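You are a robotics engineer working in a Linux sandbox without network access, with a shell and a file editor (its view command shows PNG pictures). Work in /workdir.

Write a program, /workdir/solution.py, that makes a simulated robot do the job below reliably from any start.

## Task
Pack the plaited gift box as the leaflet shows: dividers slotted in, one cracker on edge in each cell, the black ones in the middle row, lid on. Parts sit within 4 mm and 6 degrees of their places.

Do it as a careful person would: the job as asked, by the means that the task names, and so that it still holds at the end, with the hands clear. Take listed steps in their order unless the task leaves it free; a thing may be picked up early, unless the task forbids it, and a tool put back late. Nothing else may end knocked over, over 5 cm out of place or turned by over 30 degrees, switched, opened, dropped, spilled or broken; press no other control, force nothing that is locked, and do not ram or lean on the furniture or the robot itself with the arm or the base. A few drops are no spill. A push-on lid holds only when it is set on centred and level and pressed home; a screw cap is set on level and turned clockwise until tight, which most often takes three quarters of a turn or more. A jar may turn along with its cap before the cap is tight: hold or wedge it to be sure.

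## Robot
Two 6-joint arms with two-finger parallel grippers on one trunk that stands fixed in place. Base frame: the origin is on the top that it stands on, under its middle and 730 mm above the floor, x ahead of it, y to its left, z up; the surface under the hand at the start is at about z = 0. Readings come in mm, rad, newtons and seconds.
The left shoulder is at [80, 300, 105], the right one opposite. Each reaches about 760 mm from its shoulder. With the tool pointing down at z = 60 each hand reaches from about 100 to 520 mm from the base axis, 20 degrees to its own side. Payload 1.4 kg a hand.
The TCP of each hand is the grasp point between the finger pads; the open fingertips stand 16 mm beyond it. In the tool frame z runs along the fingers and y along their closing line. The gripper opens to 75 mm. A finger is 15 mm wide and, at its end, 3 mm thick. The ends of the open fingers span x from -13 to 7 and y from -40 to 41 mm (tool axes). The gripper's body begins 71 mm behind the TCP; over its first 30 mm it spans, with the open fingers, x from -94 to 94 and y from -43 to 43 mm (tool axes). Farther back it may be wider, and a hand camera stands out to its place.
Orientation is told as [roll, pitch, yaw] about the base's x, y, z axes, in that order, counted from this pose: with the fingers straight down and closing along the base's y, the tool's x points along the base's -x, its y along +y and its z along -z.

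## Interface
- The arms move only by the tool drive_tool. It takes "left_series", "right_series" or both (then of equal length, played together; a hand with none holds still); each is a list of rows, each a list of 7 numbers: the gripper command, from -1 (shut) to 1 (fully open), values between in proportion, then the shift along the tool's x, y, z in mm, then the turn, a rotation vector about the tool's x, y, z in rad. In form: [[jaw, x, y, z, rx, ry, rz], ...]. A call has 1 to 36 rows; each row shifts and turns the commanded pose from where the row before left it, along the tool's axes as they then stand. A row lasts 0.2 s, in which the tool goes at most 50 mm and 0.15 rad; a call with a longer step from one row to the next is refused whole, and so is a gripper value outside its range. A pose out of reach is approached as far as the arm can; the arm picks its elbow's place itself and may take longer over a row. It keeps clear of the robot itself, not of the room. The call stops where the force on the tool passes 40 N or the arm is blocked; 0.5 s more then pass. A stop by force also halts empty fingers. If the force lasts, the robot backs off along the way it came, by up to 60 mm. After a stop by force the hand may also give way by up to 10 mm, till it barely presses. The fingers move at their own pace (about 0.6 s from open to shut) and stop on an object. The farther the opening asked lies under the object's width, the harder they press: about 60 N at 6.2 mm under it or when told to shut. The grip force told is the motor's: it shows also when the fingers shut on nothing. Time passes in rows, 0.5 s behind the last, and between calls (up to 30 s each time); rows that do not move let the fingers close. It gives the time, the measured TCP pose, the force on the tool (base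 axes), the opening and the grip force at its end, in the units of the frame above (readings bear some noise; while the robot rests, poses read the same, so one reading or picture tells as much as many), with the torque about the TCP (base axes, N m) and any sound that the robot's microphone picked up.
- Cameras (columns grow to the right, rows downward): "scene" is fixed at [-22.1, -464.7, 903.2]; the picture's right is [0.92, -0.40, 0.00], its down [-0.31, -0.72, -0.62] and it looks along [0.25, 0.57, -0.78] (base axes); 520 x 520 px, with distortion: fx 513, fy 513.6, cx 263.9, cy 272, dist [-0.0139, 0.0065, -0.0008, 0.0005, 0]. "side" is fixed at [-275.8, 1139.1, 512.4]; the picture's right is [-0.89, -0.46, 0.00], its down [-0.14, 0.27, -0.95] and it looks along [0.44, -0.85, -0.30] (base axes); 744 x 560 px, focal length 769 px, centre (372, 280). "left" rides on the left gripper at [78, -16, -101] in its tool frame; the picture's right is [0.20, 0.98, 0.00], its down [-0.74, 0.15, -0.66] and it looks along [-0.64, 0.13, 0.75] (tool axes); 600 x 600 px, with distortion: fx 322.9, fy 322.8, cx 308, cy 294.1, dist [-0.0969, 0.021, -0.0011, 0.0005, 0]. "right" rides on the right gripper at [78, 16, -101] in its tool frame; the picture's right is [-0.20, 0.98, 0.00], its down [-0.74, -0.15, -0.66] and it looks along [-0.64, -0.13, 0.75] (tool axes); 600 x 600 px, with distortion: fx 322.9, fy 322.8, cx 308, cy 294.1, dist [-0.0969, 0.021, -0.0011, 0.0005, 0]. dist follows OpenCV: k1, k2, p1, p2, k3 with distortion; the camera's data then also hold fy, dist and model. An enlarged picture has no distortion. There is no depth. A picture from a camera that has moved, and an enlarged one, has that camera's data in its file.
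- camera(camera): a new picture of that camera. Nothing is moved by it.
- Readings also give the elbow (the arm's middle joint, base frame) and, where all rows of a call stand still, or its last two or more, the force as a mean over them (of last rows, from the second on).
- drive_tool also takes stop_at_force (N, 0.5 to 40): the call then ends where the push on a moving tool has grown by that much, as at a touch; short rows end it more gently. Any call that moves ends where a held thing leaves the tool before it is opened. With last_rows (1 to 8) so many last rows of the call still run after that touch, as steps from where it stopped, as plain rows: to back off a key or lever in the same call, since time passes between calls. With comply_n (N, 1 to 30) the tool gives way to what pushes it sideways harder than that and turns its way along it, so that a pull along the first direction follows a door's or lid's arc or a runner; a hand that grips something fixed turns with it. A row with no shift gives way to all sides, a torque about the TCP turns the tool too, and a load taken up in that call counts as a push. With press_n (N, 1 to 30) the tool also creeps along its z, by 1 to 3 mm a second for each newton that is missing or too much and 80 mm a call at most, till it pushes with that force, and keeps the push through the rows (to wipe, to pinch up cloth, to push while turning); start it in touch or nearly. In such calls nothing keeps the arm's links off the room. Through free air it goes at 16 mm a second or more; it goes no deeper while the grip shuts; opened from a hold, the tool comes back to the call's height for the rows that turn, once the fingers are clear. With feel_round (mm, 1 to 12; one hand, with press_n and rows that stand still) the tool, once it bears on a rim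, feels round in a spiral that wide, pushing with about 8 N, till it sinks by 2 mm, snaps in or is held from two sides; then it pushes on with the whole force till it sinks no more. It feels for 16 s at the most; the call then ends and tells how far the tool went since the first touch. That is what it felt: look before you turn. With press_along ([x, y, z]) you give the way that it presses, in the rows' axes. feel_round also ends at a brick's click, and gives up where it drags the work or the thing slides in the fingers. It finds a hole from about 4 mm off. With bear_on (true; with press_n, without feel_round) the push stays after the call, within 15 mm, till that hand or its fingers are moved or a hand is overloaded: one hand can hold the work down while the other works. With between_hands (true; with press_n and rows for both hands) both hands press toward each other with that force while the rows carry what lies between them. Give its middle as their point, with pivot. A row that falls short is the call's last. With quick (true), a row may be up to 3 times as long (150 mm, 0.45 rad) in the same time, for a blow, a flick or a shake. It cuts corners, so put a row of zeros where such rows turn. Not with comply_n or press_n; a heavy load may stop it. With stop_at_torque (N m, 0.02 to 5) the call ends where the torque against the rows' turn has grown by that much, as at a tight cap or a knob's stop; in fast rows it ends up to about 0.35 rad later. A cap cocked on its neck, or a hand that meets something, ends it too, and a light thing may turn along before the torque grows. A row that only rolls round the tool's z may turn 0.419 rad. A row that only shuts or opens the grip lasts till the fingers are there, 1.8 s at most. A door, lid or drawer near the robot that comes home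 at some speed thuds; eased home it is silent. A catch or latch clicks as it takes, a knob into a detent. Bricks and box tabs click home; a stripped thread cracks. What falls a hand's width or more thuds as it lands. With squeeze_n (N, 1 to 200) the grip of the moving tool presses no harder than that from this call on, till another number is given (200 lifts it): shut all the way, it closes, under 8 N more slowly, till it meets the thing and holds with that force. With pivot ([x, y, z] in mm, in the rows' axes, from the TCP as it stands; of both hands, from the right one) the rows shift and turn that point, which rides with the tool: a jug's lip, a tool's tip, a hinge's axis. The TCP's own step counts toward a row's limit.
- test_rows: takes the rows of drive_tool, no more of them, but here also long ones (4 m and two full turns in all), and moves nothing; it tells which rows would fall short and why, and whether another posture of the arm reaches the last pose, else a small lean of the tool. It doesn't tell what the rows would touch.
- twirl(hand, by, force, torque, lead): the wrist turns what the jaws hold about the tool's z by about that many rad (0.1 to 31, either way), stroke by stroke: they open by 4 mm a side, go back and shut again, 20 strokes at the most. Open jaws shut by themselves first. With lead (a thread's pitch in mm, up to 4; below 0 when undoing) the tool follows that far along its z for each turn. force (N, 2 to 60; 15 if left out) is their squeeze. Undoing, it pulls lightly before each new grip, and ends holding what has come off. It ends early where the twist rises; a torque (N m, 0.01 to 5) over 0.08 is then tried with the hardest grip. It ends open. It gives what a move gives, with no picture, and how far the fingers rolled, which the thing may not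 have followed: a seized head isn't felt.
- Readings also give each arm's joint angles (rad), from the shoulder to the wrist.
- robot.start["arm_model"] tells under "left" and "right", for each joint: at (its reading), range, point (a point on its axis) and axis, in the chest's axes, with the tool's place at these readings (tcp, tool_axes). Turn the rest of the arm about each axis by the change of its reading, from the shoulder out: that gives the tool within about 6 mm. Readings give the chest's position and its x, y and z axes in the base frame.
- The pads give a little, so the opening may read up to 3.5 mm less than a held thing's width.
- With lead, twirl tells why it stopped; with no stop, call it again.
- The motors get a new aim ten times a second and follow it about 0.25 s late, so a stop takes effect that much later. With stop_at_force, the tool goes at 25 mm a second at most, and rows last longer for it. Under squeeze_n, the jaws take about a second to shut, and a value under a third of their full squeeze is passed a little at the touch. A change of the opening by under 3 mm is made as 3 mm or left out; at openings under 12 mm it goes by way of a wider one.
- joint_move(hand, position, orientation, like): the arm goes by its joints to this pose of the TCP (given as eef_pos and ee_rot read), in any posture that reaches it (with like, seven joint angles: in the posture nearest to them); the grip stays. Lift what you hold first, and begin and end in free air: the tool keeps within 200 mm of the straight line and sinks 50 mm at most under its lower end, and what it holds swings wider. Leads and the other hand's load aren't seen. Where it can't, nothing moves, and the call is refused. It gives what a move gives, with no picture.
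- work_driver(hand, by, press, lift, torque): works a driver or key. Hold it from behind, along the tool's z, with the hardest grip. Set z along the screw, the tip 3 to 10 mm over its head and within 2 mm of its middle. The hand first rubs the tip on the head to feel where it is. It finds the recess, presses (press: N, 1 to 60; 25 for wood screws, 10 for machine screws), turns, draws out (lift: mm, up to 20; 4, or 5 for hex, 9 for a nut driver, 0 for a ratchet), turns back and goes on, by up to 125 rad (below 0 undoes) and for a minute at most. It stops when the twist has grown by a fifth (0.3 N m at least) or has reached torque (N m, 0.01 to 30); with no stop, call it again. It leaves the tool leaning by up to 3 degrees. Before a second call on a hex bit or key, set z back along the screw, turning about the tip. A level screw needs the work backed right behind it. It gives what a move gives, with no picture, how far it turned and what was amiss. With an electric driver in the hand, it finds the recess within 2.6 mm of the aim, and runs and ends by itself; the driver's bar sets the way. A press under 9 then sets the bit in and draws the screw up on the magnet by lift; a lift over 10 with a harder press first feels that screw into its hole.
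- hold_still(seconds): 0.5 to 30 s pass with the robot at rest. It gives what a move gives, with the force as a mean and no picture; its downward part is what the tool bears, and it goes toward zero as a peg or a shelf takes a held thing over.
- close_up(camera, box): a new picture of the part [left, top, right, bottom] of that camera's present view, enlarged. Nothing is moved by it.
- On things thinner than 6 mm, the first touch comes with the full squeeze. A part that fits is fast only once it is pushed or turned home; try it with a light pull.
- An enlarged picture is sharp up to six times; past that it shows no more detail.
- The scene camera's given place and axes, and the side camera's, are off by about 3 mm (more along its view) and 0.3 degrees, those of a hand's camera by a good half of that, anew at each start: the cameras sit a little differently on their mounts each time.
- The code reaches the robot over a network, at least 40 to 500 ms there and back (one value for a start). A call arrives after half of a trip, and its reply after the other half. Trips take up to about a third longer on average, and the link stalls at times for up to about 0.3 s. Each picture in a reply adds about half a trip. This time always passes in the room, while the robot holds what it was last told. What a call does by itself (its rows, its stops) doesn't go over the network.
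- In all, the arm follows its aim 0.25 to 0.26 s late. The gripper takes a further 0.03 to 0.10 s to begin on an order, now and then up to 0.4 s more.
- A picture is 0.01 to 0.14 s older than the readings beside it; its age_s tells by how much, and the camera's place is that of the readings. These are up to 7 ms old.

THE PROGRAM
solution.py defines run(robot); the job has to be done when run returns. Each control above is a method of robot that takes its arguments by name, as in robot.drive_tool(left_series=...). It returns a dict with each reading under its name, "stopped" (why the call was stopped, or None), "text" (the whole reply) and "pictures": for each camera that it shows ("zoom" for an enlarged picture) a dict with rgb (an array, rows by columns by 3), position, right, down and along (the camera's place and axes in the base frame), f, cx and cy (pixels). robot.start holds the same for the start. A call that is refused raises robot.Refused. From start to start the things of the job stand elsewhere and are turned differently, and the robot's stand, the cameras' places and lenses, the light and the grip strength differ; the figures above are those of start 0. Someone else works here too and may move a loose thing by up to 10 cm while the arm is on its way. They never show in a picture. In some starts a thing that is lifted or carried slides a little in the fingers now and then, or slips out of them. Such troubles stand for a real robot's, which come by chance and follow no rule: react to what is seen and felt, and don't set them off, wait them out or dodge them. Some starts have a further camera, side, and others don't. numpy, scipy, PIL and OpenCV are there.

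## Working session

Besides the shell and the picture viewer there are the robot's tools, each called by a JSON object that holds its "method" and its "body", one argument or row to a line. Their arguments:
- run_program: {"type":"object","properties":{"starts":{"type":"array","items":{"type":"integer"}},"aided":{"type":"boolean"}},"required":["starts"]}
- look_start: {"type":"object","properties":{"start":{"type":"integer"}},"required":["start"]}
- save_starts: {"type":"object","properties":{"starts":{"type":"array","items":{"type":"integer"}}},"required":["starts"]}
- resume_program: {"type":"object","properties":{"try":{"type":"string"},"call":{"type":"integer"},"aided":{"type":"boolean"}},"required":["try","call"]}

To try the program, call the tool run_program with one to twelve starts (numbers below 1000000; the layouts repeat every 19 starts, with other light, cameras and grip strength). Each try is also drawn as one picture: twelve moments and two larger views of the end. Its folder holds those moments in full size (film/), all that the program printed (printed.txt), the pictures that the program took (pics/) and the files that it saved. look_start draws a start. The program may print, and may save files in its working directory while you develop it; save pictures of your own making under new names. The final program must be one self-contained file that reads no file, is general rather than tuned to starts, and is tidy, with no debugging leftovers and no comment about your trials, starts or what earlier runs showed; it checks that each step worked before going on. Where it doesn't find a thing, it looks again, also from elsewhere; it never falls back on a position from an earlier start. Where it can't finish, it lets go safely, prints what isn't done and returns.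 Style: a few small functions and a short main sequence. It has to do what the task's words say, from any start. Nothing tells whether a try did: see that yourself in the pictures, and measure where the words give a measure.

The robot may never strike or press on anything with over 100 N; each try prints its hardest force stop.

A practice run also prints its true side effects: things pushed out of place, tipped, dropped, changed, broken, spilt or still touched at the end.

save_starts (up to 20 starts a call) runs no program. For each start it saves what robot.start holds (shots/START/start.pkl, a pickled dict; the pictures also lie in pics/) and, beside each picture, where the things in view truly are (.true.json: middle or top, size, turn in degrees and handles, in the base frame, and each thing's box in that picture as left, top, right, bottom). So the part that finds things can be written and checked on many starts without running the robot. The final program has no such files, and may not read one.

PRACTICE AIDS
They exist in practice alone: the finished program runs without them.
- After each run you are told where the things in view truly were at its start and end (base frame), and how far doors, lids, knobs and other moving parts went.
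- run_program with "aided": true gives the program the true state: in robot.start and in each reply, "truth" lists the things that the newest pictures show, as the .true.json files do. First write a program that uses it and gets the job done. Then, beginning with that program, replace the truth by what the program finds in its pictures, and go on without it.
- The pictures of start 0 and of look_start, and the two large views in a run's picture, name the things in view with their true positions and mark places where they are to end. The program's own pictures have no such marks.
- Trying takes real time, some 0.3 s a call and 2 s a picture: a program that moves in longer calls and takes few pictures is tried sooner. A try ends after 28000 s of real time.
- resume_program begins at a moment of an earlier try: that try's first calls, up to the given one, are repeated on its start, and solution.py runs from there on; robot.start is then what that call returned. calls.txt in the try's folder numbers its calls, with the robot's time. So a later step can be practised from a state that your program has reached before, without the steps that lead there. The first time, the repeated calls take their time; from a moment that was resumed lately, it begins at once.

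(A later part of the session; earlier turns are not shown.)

View /workdir/pics/a.png

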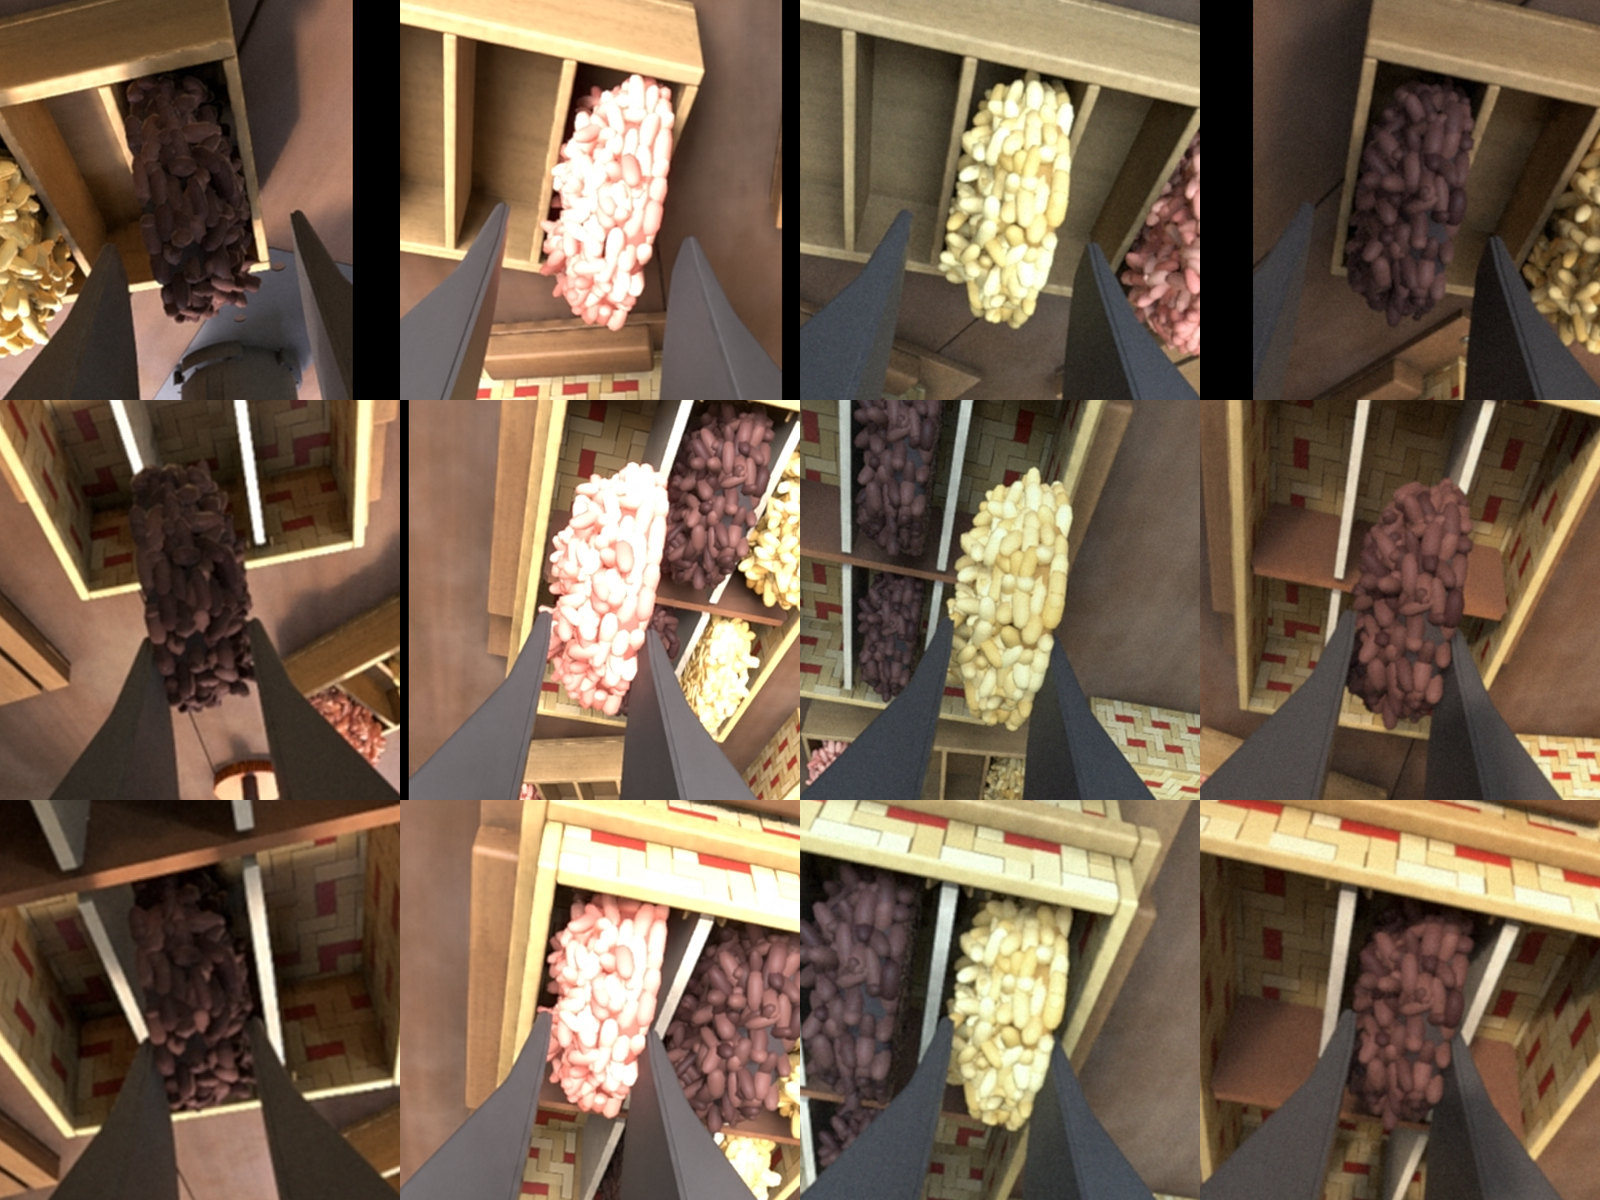

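```bash
cd /workdir; awk '/^== black/{n++} n==1' runs/069_start124/log.txt | grep -v "fing " | awk '/GRIP/{g=NR} {L[NR]=$0} END{for(i=g-8;i<g+26;i++) print L[i]}' | cut -c1-130
```

```text
  r t274 n1 sum [2.2 0.6 5.8] at [138.2 145.1  88.4] F [-0.7, -3.6, -1.1] op 42.8 0.1  
   fit 085 stand          sc 0.28 n 633 d [-0.5  0.3  0.1] [0.  0.2 0.1]
  r t275 n1 sum [ 1.  -0.1  4.7] at [139.  145.4  80.6] F [0.3, 0.9, 0.4] op 42.8 0.0  
   fit 086 stand          sc 0.28 n 608 d [0.7 0.  0.1] [-0.1 -0.  -0.1]
  r t277 n1 sum [0.8 0.1 3.5] at [137.9 145.9  76.8] F [0.2, 1.5, 1.4] op 42.8 0.1  
   fit 087 stand          sc 0.27 n 620 d [ 0.5  0.  -0.3] [-0.1  0.  -0.1]
  r t278 n1 sum [ 2.2 -0.1  4.8] at [137.4 145.2  72. ] F [0.2, 0.9, -0.1] op 42.8 0.0  
   fit 088 stand          sc 0.28 n 622 d [-0.3 -0.2  0.4] [ 0.1 -0.  -0. ]
GRIP [-0.1  0.4 -0.6 -0.1 -0.1 -0.1] mount [-0.2 -0.5 -0.3] 16
  r t280 n1 sum [0. 0. 0.] at [137.3 145.4  71.5] F [0.0, 1.2, 0.0] op 36.0 0.1  
  r t282 n1 sum [0. 0. 0.] at [137.7 145.9  71.8] F [-0.1, 1.5, 1.0] op 33.0 0.1  
  r t282 n1 sum [0. 0. 0.] at [137.4 145.4  72.7] F [-0.1, -0.9, 0.3] op 29.9 0.0  
  r t283 n1 sum [0. 0. 0.] at [136.7 145.3  72.5] F [-0.4, 1.0, 0.0] op 26.9 0.1  
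  r t284 n1 sum [0. 0. 0.] at [137.2 145.4  72.6] F [0.6, 0.0, -0.3] op 42.8 0.0  
  r t286 n1 sum [0. 0. 0.] at [137.1 145.4  72.7] F [-0.7, 0.6, -0.2] op 35.0 0.0  
  r t287 n1 sum [0. 0. 0.] at [137.  145.4  72.7] F [0.4, -0.3, 0.3] op 32.0 0.0  
  r t288 n1 sum [0. 0. 0.] at [137.4 145.6  74.2] F [-0.6, -0.1, 0.2] op 28.9 0.1  
  r t289 n1 sum [0. 0. 0.] at [137.5 146.1  72.8] F [0.4, 0.8, 0.5] op 25.8 0.0  
  r t290 n1 sum [0. 0. 0.] at [137.4 146.   73.9] F [0.6, 0.0, -0.9] op 42.8 0.0  
  r t291 n1 sum [0. 0. 0.] at [137.3 146.   73.9] F [0.9, -0.7, -0.1] op 34.0 0.0  
  r t292 n1 sum [0. 0. 0.] at [137.2 146.   73.9] F [0.6, 0.6, -0.3] op 30.9 0.0  
  r t293 n1 sum [0. 0. 0.] at [137.2 146.   73.9] F [-0.4, 0.4, -0.1] op 27.9 0.1  
  r t294 n1 sum [0. 0. 0.] at [137.2 146.   73.9] F [-0.7, -0.2, 0.2] op 25.2 0.1  
  r t296 n1 sum [0. 0. 0.] at [137.2 146.   73.9] F [-0.3, -0.2, -0.7] op 42.8 0.0  
  r t297 n1 sum [0. 0. 0.] at [137.2 146.   73.9] F [0.0, 0.7, 0.4] op 33.0 0.1  
  r t298 n1 sum [0. 0. 0.] at [137.2 146.   73.9] F [-0.3, 0.5, -0.8] op 29.9 0.1  
  r t299 n1 sum [0. 0. 0.] at [137.2 146.   73.9] F [0.6, 0.3, -0.4] op 26.9 0.1  
  r t300 n1 sum [0. 0. 0.] at [137.2 146.   73.9] F [0.4, 0.0, -0.5] op 24.1 0.1  
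  r t301 n1 sum [0. 0. 0.] at [137.2 146.   73.9] F [-0.1, 0.8, -0.7] op 42.8 0.1  
  r t302 n1 sum [0. 0. 0.] at [137.2 146.   73.9] F [-0.2, -0.6, -0.3] op 32.0 0.0  
  r t303 n1 sum [0. 0. 0.] at [137.2 146.   73.9] F [-0.1, 0.2, -0.1] op 28.9 0.1  
  r t305 n1 sum [0. 0. 0.] at [137.2 146.   73.9] F [0.1, -0.2, -0.4] op 25.8 0.0  
  r t306 n1 sum [0. 0. 0.] at [137.2 146.   73.9] F [-0.3, 0.4, 0.1] op 23.1 0.3  
  r t307 n1 sum [0. 0. 0.] at [137.2 146.   73.9] F [0.3, 0.1, -0.6] op 42.8 0.1  
```

```bash
cd /workdir; ls; ls dev; wc -l dev/p?_*.py; cat dev/build.sh; df -h . | tail -1
```

```text
__pycache__
dev
pics
runs
shots
solution.py
start0
an1.py
an10.py
an11.py
an12.py
an13.py
an14.py
an15.py
an16.py
an17.py
an18.py
an2.py
an20.py
an21.py
an22.py
an3.py
an4.py
an5.py
an6.py
an7.py
an8.py
an9.py
b1.py
b2.py
b3.py
b4.py
bench.py
brief.sh
build.sh
c4.pkl
c5.pkl
clean_066.py
dbg.py
drops.py
ex1.py
ex2.py
ex3.py
ex4.py
ex5.py
ex6.py
exp1.py
f1.py
f2.py
f3.py
f4.py
f5.py
f6.py
f7.py
feas.py
final_err.py
fing.pkl
fit0.py
fit1.py
gt.pkl
kin.py
layouts.py
mk_put.py
models0.py
mont.py
mv0.py
names.py
o0
o1
old1
old2
old3
old4
old5
old6
old7
p1_geom.py
p2_models.py
p3_vision.py
p4_arm.py
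p5_plan.py
p6_job.py
patch1.py
ref006.pkl
rep.py
res.py
sv.py
sv2.py
t1.py
t10.py
t11.py
t12.py
t13.py
t14.py
t15.py
t16.py
t17.py
t18.py
t19.py
t2.py
t20.py
t3.py
t4.py
t5.py
t6.py
t7.py
t8.py
t9.py
t_drag.py
t_fing.py
t_gauge.py
t_gauge2.py
t_hold.py
t_lid.py
t_loc.py
t_one.py
t_put.py
t_put2.py
t_ring.py
t_ring2.py
t_slant.py
t_up.py
t_up2.py
vt.py
x_collect.py
x_collect2.py
x_drop.py
x_loc.py
x_pinch.py
   97 dev/p1_geom.py
  200 dev/p2_models.py
  267 dev/p3_vision.py
  242 dev/p4_arm.py
  171 dev/p5_plan.py
  504 dev/p6_job.py
 1481 total
#!/bin/bash
cd /workdir/dev
if [ "$1" = clean ]; then cat p1_geom.py p2_models.py p3_vision.py p4_arm.py p5_plan.py p6_job.py | grep -v '^ *note(\|^ *scene_shot(' > ../solution.py
else cat p1_geom.py p2_models.py p3_vision.py p4_arm.py p5_plan.py dbg.py p6_job.py "$@" > ../solution.py; fi
python3 -m py_compile ../solution.py && wc -l ../solution.py
/dev/vda        252G   20G   62G  24% /
```

```bash
cd /workdir; cat dev/p6_job.py
```

```text
class Finder:
    """Knows where the things are, and keeps that up to date by looking."""

    def __init__(self, robot):
        self.robot, self.arms = robot, [Arm(robot, 'left'), Arm(robot, 'right')]
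        self.arms[0].partner, self.arms[1].partner = self.arms[::-1]
        self.things, self.box, self.easel = [], None, None

    def family(self, holder):
        return [holder] + [thing for thing in self.things if thing.holder is holder is not thing]

    def rest(self, group):
        return [thing for thing in self.things if thing not in group]

    def missing(self):
        return [name for name, (count, _) in SOUGHT.items() for _ in range(count - sum(t.name == name for t in self.things))]

    def outlooks(self):
        """Views of the table, one after the other, from ever other places."""
        for arm in self.arms:
            arm.park()
        for camera in ('scene', 'side'):
            if camera in self.robot.start['pictures']:
                yield whole_view(self.robot, self.arms, camera)
        for arm in self.arms:
            for turn in (-np.pi / 2, np.pi / 2):
                arm.travel(upright((300, arm.base[1], 210), turn) @ frame(turn=(0, -0.4, 0)) @ DOWN)
                view = arm.look()
                if self.things:
                    self.register(arm, view, self.things, ROUGH, 0.22)
                yield view
            arm.park()

    def survey(self):
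        """Finds the block, the stands, the box and the lid."""
        for view in self.outlooks():
            centres = [centre for centre in cuboid((210, 410), range(-700, 701, 200), [0])
                       if view.shows(view.pixels(centre + slab(60, 60, [0]))).any()]
            for name in dict.fromkeys(self.missing()):
                view.hide([corners(self.family(thing)) for thing in self.things if thing.holder is thing])
                groups = [[Thing(*part[:2], frame((0, *part[2:]))) for part in parts] for parts in SOUGHT[name][1]]
                for group in likely(view, groups, centres):
                    if name in self.missing() and all(norm((group[0].pose - thing.pose)[:2, 3]) > 70 for thing in self.things):
                        for thing in group:
                            thing.holder = group[0]
                        self.things += group
            if not self.missing():
                self.box = next(thing for thing in self.things if thing.name == 'box')
                self.box.pose = max((self.box.pose @ way for way in BOTH_WAYS), key=lambda pose: pose[0, 1])
                self.easel = Thing('easel', EASEL, self.box.pose)
                return
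        raise Hopeless('not found: ' + ', '.join(self.missing()))

    def seek(self, holder):
        """Finds a holder that has been moved on the table; tells whether it could."""
        group = self.family(holder)
        others = self.rest(group)
        for view in self.outlooks():
            for found in likely(view, [group], holder.pose[:3, 3] + slab(70, 70, [0]), others):
                if clearance(holder.shape, found[0].pose, cloud(others, found[0].middle(), 150)) > -12:
                    for thing, there in zip(group, found):
                        thing.pose = there.pose
                    return True
        return False

    def register(self, arm, view, group, spread, least=0.15, around=()):
        """Learns from where a group shows in the view where the hand truly is; tells whether it shows.

        While in doubt, it also tries the group at these shifts around its place.
        """
        others, eye = self.rest(group), frame(view.pose[:3, 3])
        motion, score = fit(view, group, others, eye, spread, tries=5 if spread is ROUGH else 2)
        for shift in around:
            if score < 2 * least:
                further, rival = fit(view, moved(group, shift), others, eye, spread)
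                motion, score = (further @ shift, rival) if rival > score + 0.02 else (motion, score)
        if score > least:
            arm.correct(inv(motion))
            view.pose = inv(motion) @ view.pose
        return score > least

    def sight(self, arm, holder, spread=FINE):
        """An enlarged view of a holder and its parts, from which the hand learns where it truly is.

        If the hand may be far off, a whole view comes first, and what is too much for an arm's error is put down to the holder.
        """
        group, least = self.family(holder), LEAST_SCORE[holder.name]
        if spread is ROUGH:
            if not self.register(arm, arm.look(), group, spread, least, AROUND):
                raise Lost(holder)
            if holder is not self.box:
                error = arm.error[:3, 3] * (1, 1, 0)
                motion = frame(error * (ARM_ERROR / max(norm(error), ARM_ERROR) - 1))
                arm.correct(motion)
                for thing in group:
                    thing.pose = motion @ thing.pose
        view = arm.look(corners(group))
        if not self.register(arm, view, group, spread, 0.7 * least):
            raise Lost(holder)
        return view

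    def match(self, view, part, pivot, spread, tries=1):
        """The pose of a divider or the lid at which its edges fit the view best, and the score of that."""
        motion, score = fit(view, [part], self.rest([part]), pivot, spread, tries)
        return motion @ part.pose, score

    def home(self, arm, part, spread=FINE):
        """A view from which the hand learns where it is to a part: by the part's holder, or by the loose part itself."""
        if part.holder.name in LEAST_SCORE:
            return self.sight(arm, part.holder, spread)
        view, others = arm.look(), self.rest([part])
        self.register(arm, view, others, spread)
        if part.name in CRACKER:
            pose, score = hunt([evidence(view, part, others)], part.shape, [part.pose], sliding(part.pose, spread[0], 0))
        else:
            pose, score = self.match(view, part, frame(part.middle()), ON_TABLE * spread[0] / 5)
        note('HOME', round(score, 2), perr(pose, part.pose))
        if score < 0.1:
            raise Lost(part)
        part.pose = pose
        return view

    def inspect(self, arm, part, spot, distance):
        """Views of a spot from three sides; where something known stands near a part, they are enlarged round both."""
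        arm.partner.park()
        others, views = self.rest([part]), []
        near = [thing for thing in others if thing.holder and len(cloud(self.family(thing.holder)[:1], part.middle(), 70))]
        for pose in viewpoints(arm, spot, distance, self.easel.corners()[:, 0].min()):
            arm.travel(pose)
            arm.set_jaws(75)
            views.append(arm.look())
            self.register(arm, views[-1], others, ROUGH)
            if near:
                views[-1] = arm.look(corners([*near, part]))
                self.register(arm, views[-1], near, FINE)
        return views

    def seats(self, part):
        """The free places in which a holder would keep the part upright, with their holders."""
        seats = [(holder.pose @ place, holder) for kind, name, place in SEATS if name == part.name
                 for holder in self.things if holder.name == kind]
        return [(seat, holder) for seat, holder in seats
                if all(norm(mapped(seat, part.shape.middle) - thing.middle()) > 12 for thing in self.rest([part]) if thing.name in HANDLING)]

    def identify(self, part, views, spot, reach):
        """Takes a part to be where the views show it best within reach of a spot: in a seat, on the table or anyhow.

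        Tells whether they show it at all.
        """
        shape, others, close = part.shape, self.rest([part]), np.max(reach) < 50
        for view in views:
            view.hide([self.easel.corners() - (20, 0, 0)])
        clues = [evidence(view, part, others) for view in views]
        obstacles = cloud(others, spot, np.ptp(shape.corners) / 2 + 35) if close else ()
        seeds = scatter(spot, reach, 5000 if close else 30000) @ frame(-shape.middle)
        kinds = [(seeds, np.diag(np.repeat([10, 0.33], 3)), obstacles, part, 0)]
        kinds += [([levelled(seed) @ rest for seed in seeds[::3]], sliding(rest, 10, 0.3), obstacles, part, 0.08) for rest in RESTS[part.name]]
        kinds += [([seat], np.diag(IN_SEAT[holder.name]), (), holder, 0.08) for seat, holder in self.seats(part)
                  if (abs(mapped(seat, shape.middle) - spot) < reach + 20).all()]
        finds = [(*hunt(clues, shape, *kind), holder, bonus) for *kind, holder, bonus in kinds]
        part.pose, score, part.holder, bonus = max(finds, key=lambda find: find[1] + find[3])
        if part.name in CRACKER:
            part.pose = part.pose @ frame(turn=(0, np.arctan2(part.pose[2, 0], part.pose[2, 2]), 0))
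        note(found(part, finds, clues, self))
        return score + bonus > 0.15

    def sharpen(self, part, views):
        """Fits a loose divider's or lid's edges to the views, either way up but in doubt the right way; tells whether they show."""
        middle, finds = frame(part.shape.middle), []
        spread = ON_TABLE if abs(part.pose[2, :3]).max() > 0.9999 and part.pose[2, 3] < LEDGE else ANYHOW
        for part.pose in (part.pose, part.pose @ middle @ frame(turn=(np.pi, 0, 0)) @ inv(middle)):
            scores = []
            for view, share in zip(views * 2, np.geomspace(1.5, 0.3, 6)):
                part.pose, score = self.match(view, part, frame(part.middle()), spread * share)
                scores.append(score)
            finds.append((part.pose, sum(scores[3:])))
        part.pose, score = max(finds, key=lambda find: find[1] + 0.08 * find[0][2, 2])
        note('SHARP', [round(float(find[1]), 2) for find in finds], part.middle(), part.pose[2, :3], compare(part, self.box))
        return score > (0.5 if part.name == 'short' else 1.0)

    def examine(self, arm, part):
        """Looks closely at a part, and learns how it lies and in what; tells whether it is there."""
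        views = self.inspect(arm, part, part.middle(), 130)
        return self.identify(part, views, part.middle(), 30) and (part.holder is not part or part.name in CRACKER or self.sharpen(part, views))

    def handier(self, spot):
        return min(self.arms, key=lambda arm: abs(norm(spot - arm.base) - 340) + 40 * arm.parked)

    def searches(self, part, spot):
        """Views, with the middle and the reach of what to search in them: round a spot, then all over the table."""
        views = self.inspect(self.handier(spot), part, spot, 200)
        for reach in (220,) if part.name in CRACKER else (100, 220):
            yield views, spot, np.array([reach, reach, 40])
        for view in self.outlooks():
            yield [view], TABLE_MIDDLE, TABLE_REACH

    def spot_lid(self, lid, spot):
        """Finds the lid by its edges, if it lies on the box, straight or askew, or on the table near a spot."""
        lid.pose, lid.holder = above(self.box.pose, LEDGE + 7), lid
        if self.sharpen(lid, self.inspect(self.handier(lid.middle()), lid, lid.middle(), 150)):
            return True
        lid.pose = frame((*spot[:2], 0))
        return self.seek(lid)

    def locate(self, part, spot):
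        """Finds a part that has got away near this spot, passing over what only looks like it."""
        if part.name == 'lid' and self.spot_lid(part, spot):
            return
        part.pose, part.holder = NOWHERE, part
        for views, middle, reach in self.searches(part, np.r_[spot[:2], 30]):
            for _ in range(3):
                seen, guess = self.identify(part, views, middle, reach), part.corners()
                if seen and self.examine(self.handier(part.middle()), part):
                    return
                part.pose, part.holder = NOWHERE, part
                if not seen:
                    break
                for view in views:
                    view.hide([guess])
        raise Hopeless('it is not to be found')


class Packer(Finder):
    """Moves the parts."""

    def __init__(self, robot):
        super().__init__(robot)
        self.packed, self.packs, self.was_loose = [], False, False

    def carrier(self):
        return next((arm for arm in self.arms if arm.hold is not None), None)

    def hover(self, part, goal, attempt):
        """Brings the best free hand near a part, and chooses anew if the part turns out to be elsewhere or out of reach."""
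        giver, arms = self.carrier(), [arm for arm in self.arms if arm.hold is None]
        obstacles = self.rest([part]) + [Thing('hand', hand(round(giver.opening)), giver.pose()) if giver else self.easel]
        for _ in range(2):
            arm, option = plan(arms, part, goal, obstacles, BERTH if giver else 4, attempt)
            arms, part.pose = [arm], part.pose @ option.spin
            note('==', part.name, arm.side, option.packs, option.grip.pose[:3, 2], option.grip.opening, part.pose[:3, 3], part.pose[:3, :3] @ option.grip.back)
            if not giver:
                arm.partner.park()
            if not arm.travel(part.pose @ backed(option.grip, 90 if giver else 34)):
                raise Trouble('the hand does not get near')
            arm.set_jaws(option.grip.opening)
            expected = part.middle()
            self.home(arm, part, ROUGH)
            room = min(arm.margin(part.pose @ backed(option.grip, back)) for back in (0, 34))
            if giver or room > 0.03 and norm(part.middle() - expected) < 20:
                break
        return arm, option

    def approach(self, arm, part, grip):
        """Homes in on a part till it lies between the open fingers."""
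        on_table = arm.lowest(part.pose @ grip.pose) < 2
        for distance in (70, 50, 34, 27, 21, 13, 6, 0)[0 if self.carrier() else 2:7 if on_table else 8]:
            aim = part.pose @ backed(grip, distance)
            arm.line(aim)
            view = self.home(arm, part)
            if distance < 21 and norm((arm.pose() - aim)[:3, 3]) > 8:
                raise Trouble('the hand is held up')
            if distance == 21 and part.name in DIVIDERS and part.holder is not part:
                pose, score = self.match(view, part, part.pose, IN_HOLDER)
                part.pose = pose if score > 0.35 else part.pose
        for _ in range(3):
            aside = (inv(arm.pose()) @ part.pose @ backed(grip, distance))[1, 3]
            if abs(aside) < 0.9:
                break
            arm.shift(arm.pose()[:3, 1] * aside)
            self.home(arm, part)
        if on_table:
            arm.touch_down()
            arm.correct(frame((0, 0, -arm.lowest(arm.pose()))))

    def grasp(self, arm, part, grip):
        """Shuts the fingers on a part, lightly if it is brittle or taken by its edges."""
        off = (inv(arm.pose()) @ part.pose @ grip.pose)[:3, 3]
        note('GRIP', perr(arm.pose(), part.pose @ grip.pose), 'mount', (arm.given_mount - arm.mount)[:3, 3], len(arm.mount_errors))
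        if abs(off[1]) > 2.5 or norm(off) > 7.5:
            raise Trouble('the hand does not get there')
        if part.name in CRACKER:
            arm.pinch(grip.width)
        elif grip.width > 40:
            arm.ease_to(grip.width - 2)
            for _ in range(14):
                if arm.squeeze < 3:
                    arm.set_jaws(arm.opening - 2.4)
        else:
            arm.set_jaws(0)
        if not arm.grips():
            raise Trouble('the fingers shut on nothing')
        if arm.opening > grip.width + 1.8:
            raise Trouble('the fingers shut on something else')
        off = inv(arm.pose()) @ part.pose @ grip.pose
        arm.part, arm.hold = part, frame(off[:3, 3] * (1, 0, 1), turn_of(off) * (0, 1, 0)) @ inv(grip.pose)

    def pick(self, part, goal, attempt):
        """Takes a part from where it lies, or from the other hand."""
        giver, (arm, option) = self.carrier(), self.hover(part, goal, attempt)
        try:
            self.approach(arm, part, option.grip)
            self.grasp(arm, part, option.grip)
        except Trouble:
            arm.set_jaws(option.grip.opening)
            arm.shift(part.pose[:3, :3] @ option.grip.back * 40, stride=8)
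            raise
        part.holder, self.packs, self.was_loose = None, option.packs, part.holder.name not in SOUGHT
        if giver:
            giver.let_go(giver.opening + 14)
            giver.shift(giver.pose()[:3, 2] * -70, stride=10)
            giver.park()
        else:
            arm.shift((0, 0, 35), stride=8)
        if option.grip.width > 40 and arm.opening < option.grip.width - 7:
            raise Trouble('it has turned in the fingers')

    def fetch(self, part, goal, attempt):
        """Gets a part into a hand that can pack it, by way of the other hand if need be."""
        if not self.carrier():
            self.pick(part, goal, attempt)
        for _ in range(2):
            if self.packs:
                break
            giver = self.carrier()
            giver.travel(meeting(giver, giver.partner, part, goal))
            part.pose, part.holder = giver.pose() @ giver.hold, giver.tips(giver.pose())
            self.pick(part, goal, attempt)
        if not self.packs:
            raise Trouble('no hand can bring it to its place')

    def post(self, eye, stance):
        """Brings a free hand to a pose from which it watches the box."""
        eye.travel(stance)
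        eye.set_jaws(75)
        self.sight(eye, self.box, ROUGH)

    def side_view(self, eye, part):
        view = eye.look(corners([self.box, part]))
        view.hide(eye.partner.hand_solids())
        view.pose = inv(fit(view, [self.box], self.rest([self.box]), self.box.pose, IN_JIG)[0]) @ view.pose
        return view

    def gauge(self, arm, part):
        """Holds a part across the box, where the other hand's camera sees its face and so how it lies between the fingers."""
        eye, grasp = arm.partner, inv(arm.hold)
        pose = arm.aloft(way_round(arm, part, self.box.pose @ ACROSS, grasp)[0] @ grasp)
        stance = lookout(eye, self.box, AT_END, [pose])
        if eye.margin(stance) > 0 and arm.travel(pose):
            self.post(eye, stance)
            self.watch(arm, arm, part, ROUGH)
            view = self.side_view(eye, part)
            note(gauged(view, part, self))
            part.pose = hunt([evidence(view, part, self.rest([part]))], part.shape, [part.pose], np.diag(ASTRAY))[0]
            if part.name in DIVIDERS:
                part.pose = self.match(view, part, part.pose @ frame(part.shape.middle), LENGTHWISE, tries=8)[0]
            note('GAUGE', compare(part, self.box))
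            arm.hold = inv(arm.pose()) @ part.pose
            eye.park()

    def watch(self, eye, arm, part, spread=FINE):
        """Looks at the box and at the part in the hand."""
        part.pose = arm.pose() @ arm.hold
        if eye is arm:
            view = self.sight(arm, self.box, spread)
        else:
            view = self.side_view(eye, part)
            arm.correct(fit(view, [part], self.rest([part]), arm.pose(), spread, tries=5 if spread is ROUGH else 2)[0])
        part.pose = arm.pose() @ arm.hold
        note('OPEN', compare(part, self.box))
        if part.name in DIVIDERS:
            pose, score = self.match(view, part, part.pose @ frame(inv(arm.hold)[:3, 3]), IN_HAND)
            if score > 0.25:
                if gap(pose, part.pose, part.shape.corners) > 4:
                    arm.hold = inv(arm.pose()) @ pose
                part.pose = pose

    def lower(self, eye, arm, part, goal, offset):
        """Lowers the part step by step, keeping it lined up; tells whether it has got home."""
        entry = HANDLING[part.name].entry
        for aim in descent(part, goal, eye):
            height = aim[2, 3] - goal[2, 3]
            aim = aim @ frame((*offset, 0)) if height > entry - 15 else aim
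            if part.name in CRACKER:
                aim = above(aim, max(0, RIM - 1 - mapped(aim @ inv(arm.hold), FINGERTIPS)[:, 2].min()))
            arm.line(aim @ inv(part.pose) @ arm.pose(), stride=5)
            self.watch(eye, arm, part)
            note('ERR', round(height), perr(part.pose, aim), compare(part, self.box))
            if 3 < height < entry and part.pose[2, 3] - aim[2, 3] > (3 if height > entry - 5 else 5):
                return False
        if part.name in CRACKER:
            return norm((part.pose - goal)[:2, 3]) < 1.3
        for height in np.linspace(height, -2, round(height / 8) + 2)[1:]:
            arm.shift((0, 0, min(0, height + goal[2, 3] - part.pose[2, 3])))
            self.watch(eye, arm, part)
            note('ERR', round(height), perr(part.pose, goal), compare(part, self.box))
            if part.pose[2, 3] - goal[2, 3] > max(height, 0) + 6:
                return False
        return True

    def place(self, arm, part, goal):
        """Carries a part over its place, lines it up, lowers it home, lets go and looks how it sits."""
        handling, eye, goal = HANDLING[part.name], arm, way_round(arm, part, goal, inv(arm.hold))[0]
        if part.name == 'lid':
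            eye = arm.partner
            self.post(eye, lookout(eye, self.box, AT_CORNER, [above(goal, height) @ inv(arm.hold) for height in (0, 60)]))
        elif self.was_loose:
            self.gauge(arm, part)
        arm.travel(goal @ inv(arm.hold))
        self.watch(eye, arm, part, ROUGH)
        for offset in OFFSETS:
            if self.lower(eye, arm, part, goal, offset):
                break
            note('AGAIN')
            arm.shift((0, 0, goal[2, 3] + handling.entry + 30 - part.pose[2, 3]), stride=6)
            self.watch(eye, arm, part)
        else:
            raise Trouble('it does not go in')
        arm.let_go(handling.release)
        arm.shift((0, 0, 30), stride=6)
        self.check(eye, part, goal)

    def check(self, eye, part, goal):
        """Learns how a part sits that has been let go in its place: by its edges if they tell, else from three sides."""
        part.pose, part.holder = goal, self.box
        if part.name not in CRACKER:
            pose, score = self.match(self.sight(eye, self.box), part, goal, IN_PLACE)
            note('AFTER', round(score, 2), perr(pose, goal), compare(Thing(part.name, part.shape, pose), self.box))
            if score > 0.15 and norm((pose - goal)[:3, 3]) < 3.2:
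                return
        if part.name == 'lid' or not self.examine(eye, part):
            raise Lost(part)

    def sits(self, part, goal, slack=1.0):
        off = (mapped(inv(goal), part.middle()) - part.shape.middle) / (2.9, 3.8, 3.5)
        return part.holder is not None and norm(off) < slack and abs(part.pose[:3, 1] @ goal[:3, 1]) > np.cos(0.17)

    def set_down(self, arm):
        """Lays what a hand holds on a free piece of the table."""
        part, others = arm.part, self.rest([arm.part])
        pose = vacancy(arm, part, self.box, [*others, self.easel])
        arm.partner.park()
        arm.travel(pose)
        part.pose = arm.pose() @ arm.hold
        self.register(arm, arm.look(), others, ROUGH)
        arm.line(above(pose, 15))
        arm.touch_down()
        part.pose, part.holder = arm.pose() @ arm.hold, part
        arm.let_go(arm.opening + 14)
        arm.shift((0, 0, 40), stride=8)

    def recover(self, part, trouble):
        """Learns anew where things are after something has gone wrong."""
        lost = trouble.args[0] if isinstance(trouble, Lost) else None
        if lost and lost.name in SOUGHT and lost.pose[2, 2] > 0.9999 and lost.pose[2, 3] < 3 and self.seek(lost):
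            return
        if self.carrier():
            self.set_down(self.carrier())
        elif part.holder and part.holder.name in ('stand', 'block'):
            self.seek(part.holder)
        self.locate(part, trouble.args[0] if isinstance(trouble, Slipped) else part.middle())

    def pack(self, name, place):
        """Brings the nearest part of this name to its place, trying anew while it does not sit there."""
        part, trouble = min((thing for thing in self.things if thing.name == name and thing not in self.packed),
                            key=lambda thing: norm(thing.pose[:2, 3] - (self.box.pose @ place)[:2, 3])), None
        for attempt in range(ATTEMPTS):
            try:
                if trouble:
                    self.recover(part, trouble)
                trouble, goal = None, self.box.pose @ place
                if name in CRACKER or not self.sits(part, goal):
                    self.fetch(part, goal, attempt)
                    self.place(self.carrier(), part, goal)
                if self.sits(part, goal, 1.35 if name in CRACKER and not attempt else 1):
                    part.holder = self.box
                    return self.packed.append(part)
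                note(tell(name, 'off', perr(part.pose, goal)[:3], part.holder.name))
            except Trouble as error:
                note(f'TROUBLE {name} {error}')
                print(f'Trouble with the {name} part: {error}.')
                trouble = error
        raise Hopeless(str(trouble or 'it does not sit in its place'))

    def finish(self):
        """Lays down what is still held and takes both arms out of the way."""
        with contextlib.suppress(Slipped):
            if self.carrier():
                self.set_down(self.carrier())
        for arm in self.arms:
            arm.park()


def run(robot):
    note((robot := Spy(robot)) and '')
    packer = Packer(robot)
    try:
        packer.survey()
        note([(t.name, t.pose[:2, 3], round(np.degrees(yaw_of(t.pose)))) for t in packer.things])
        for name, place in STEPS:
            packer.pack(name, place)
    except (Hopeless, robot.Refused) as reason:
        print(f'Stopped: {reason}. Not packed:', ', '.join(name for name, _ in STEPS[len(packer.packed):]))
    packer.finish()
    scene_shot(robot, 'end', packer.box.pose[:3, 3] + (0, 0, 40))
```

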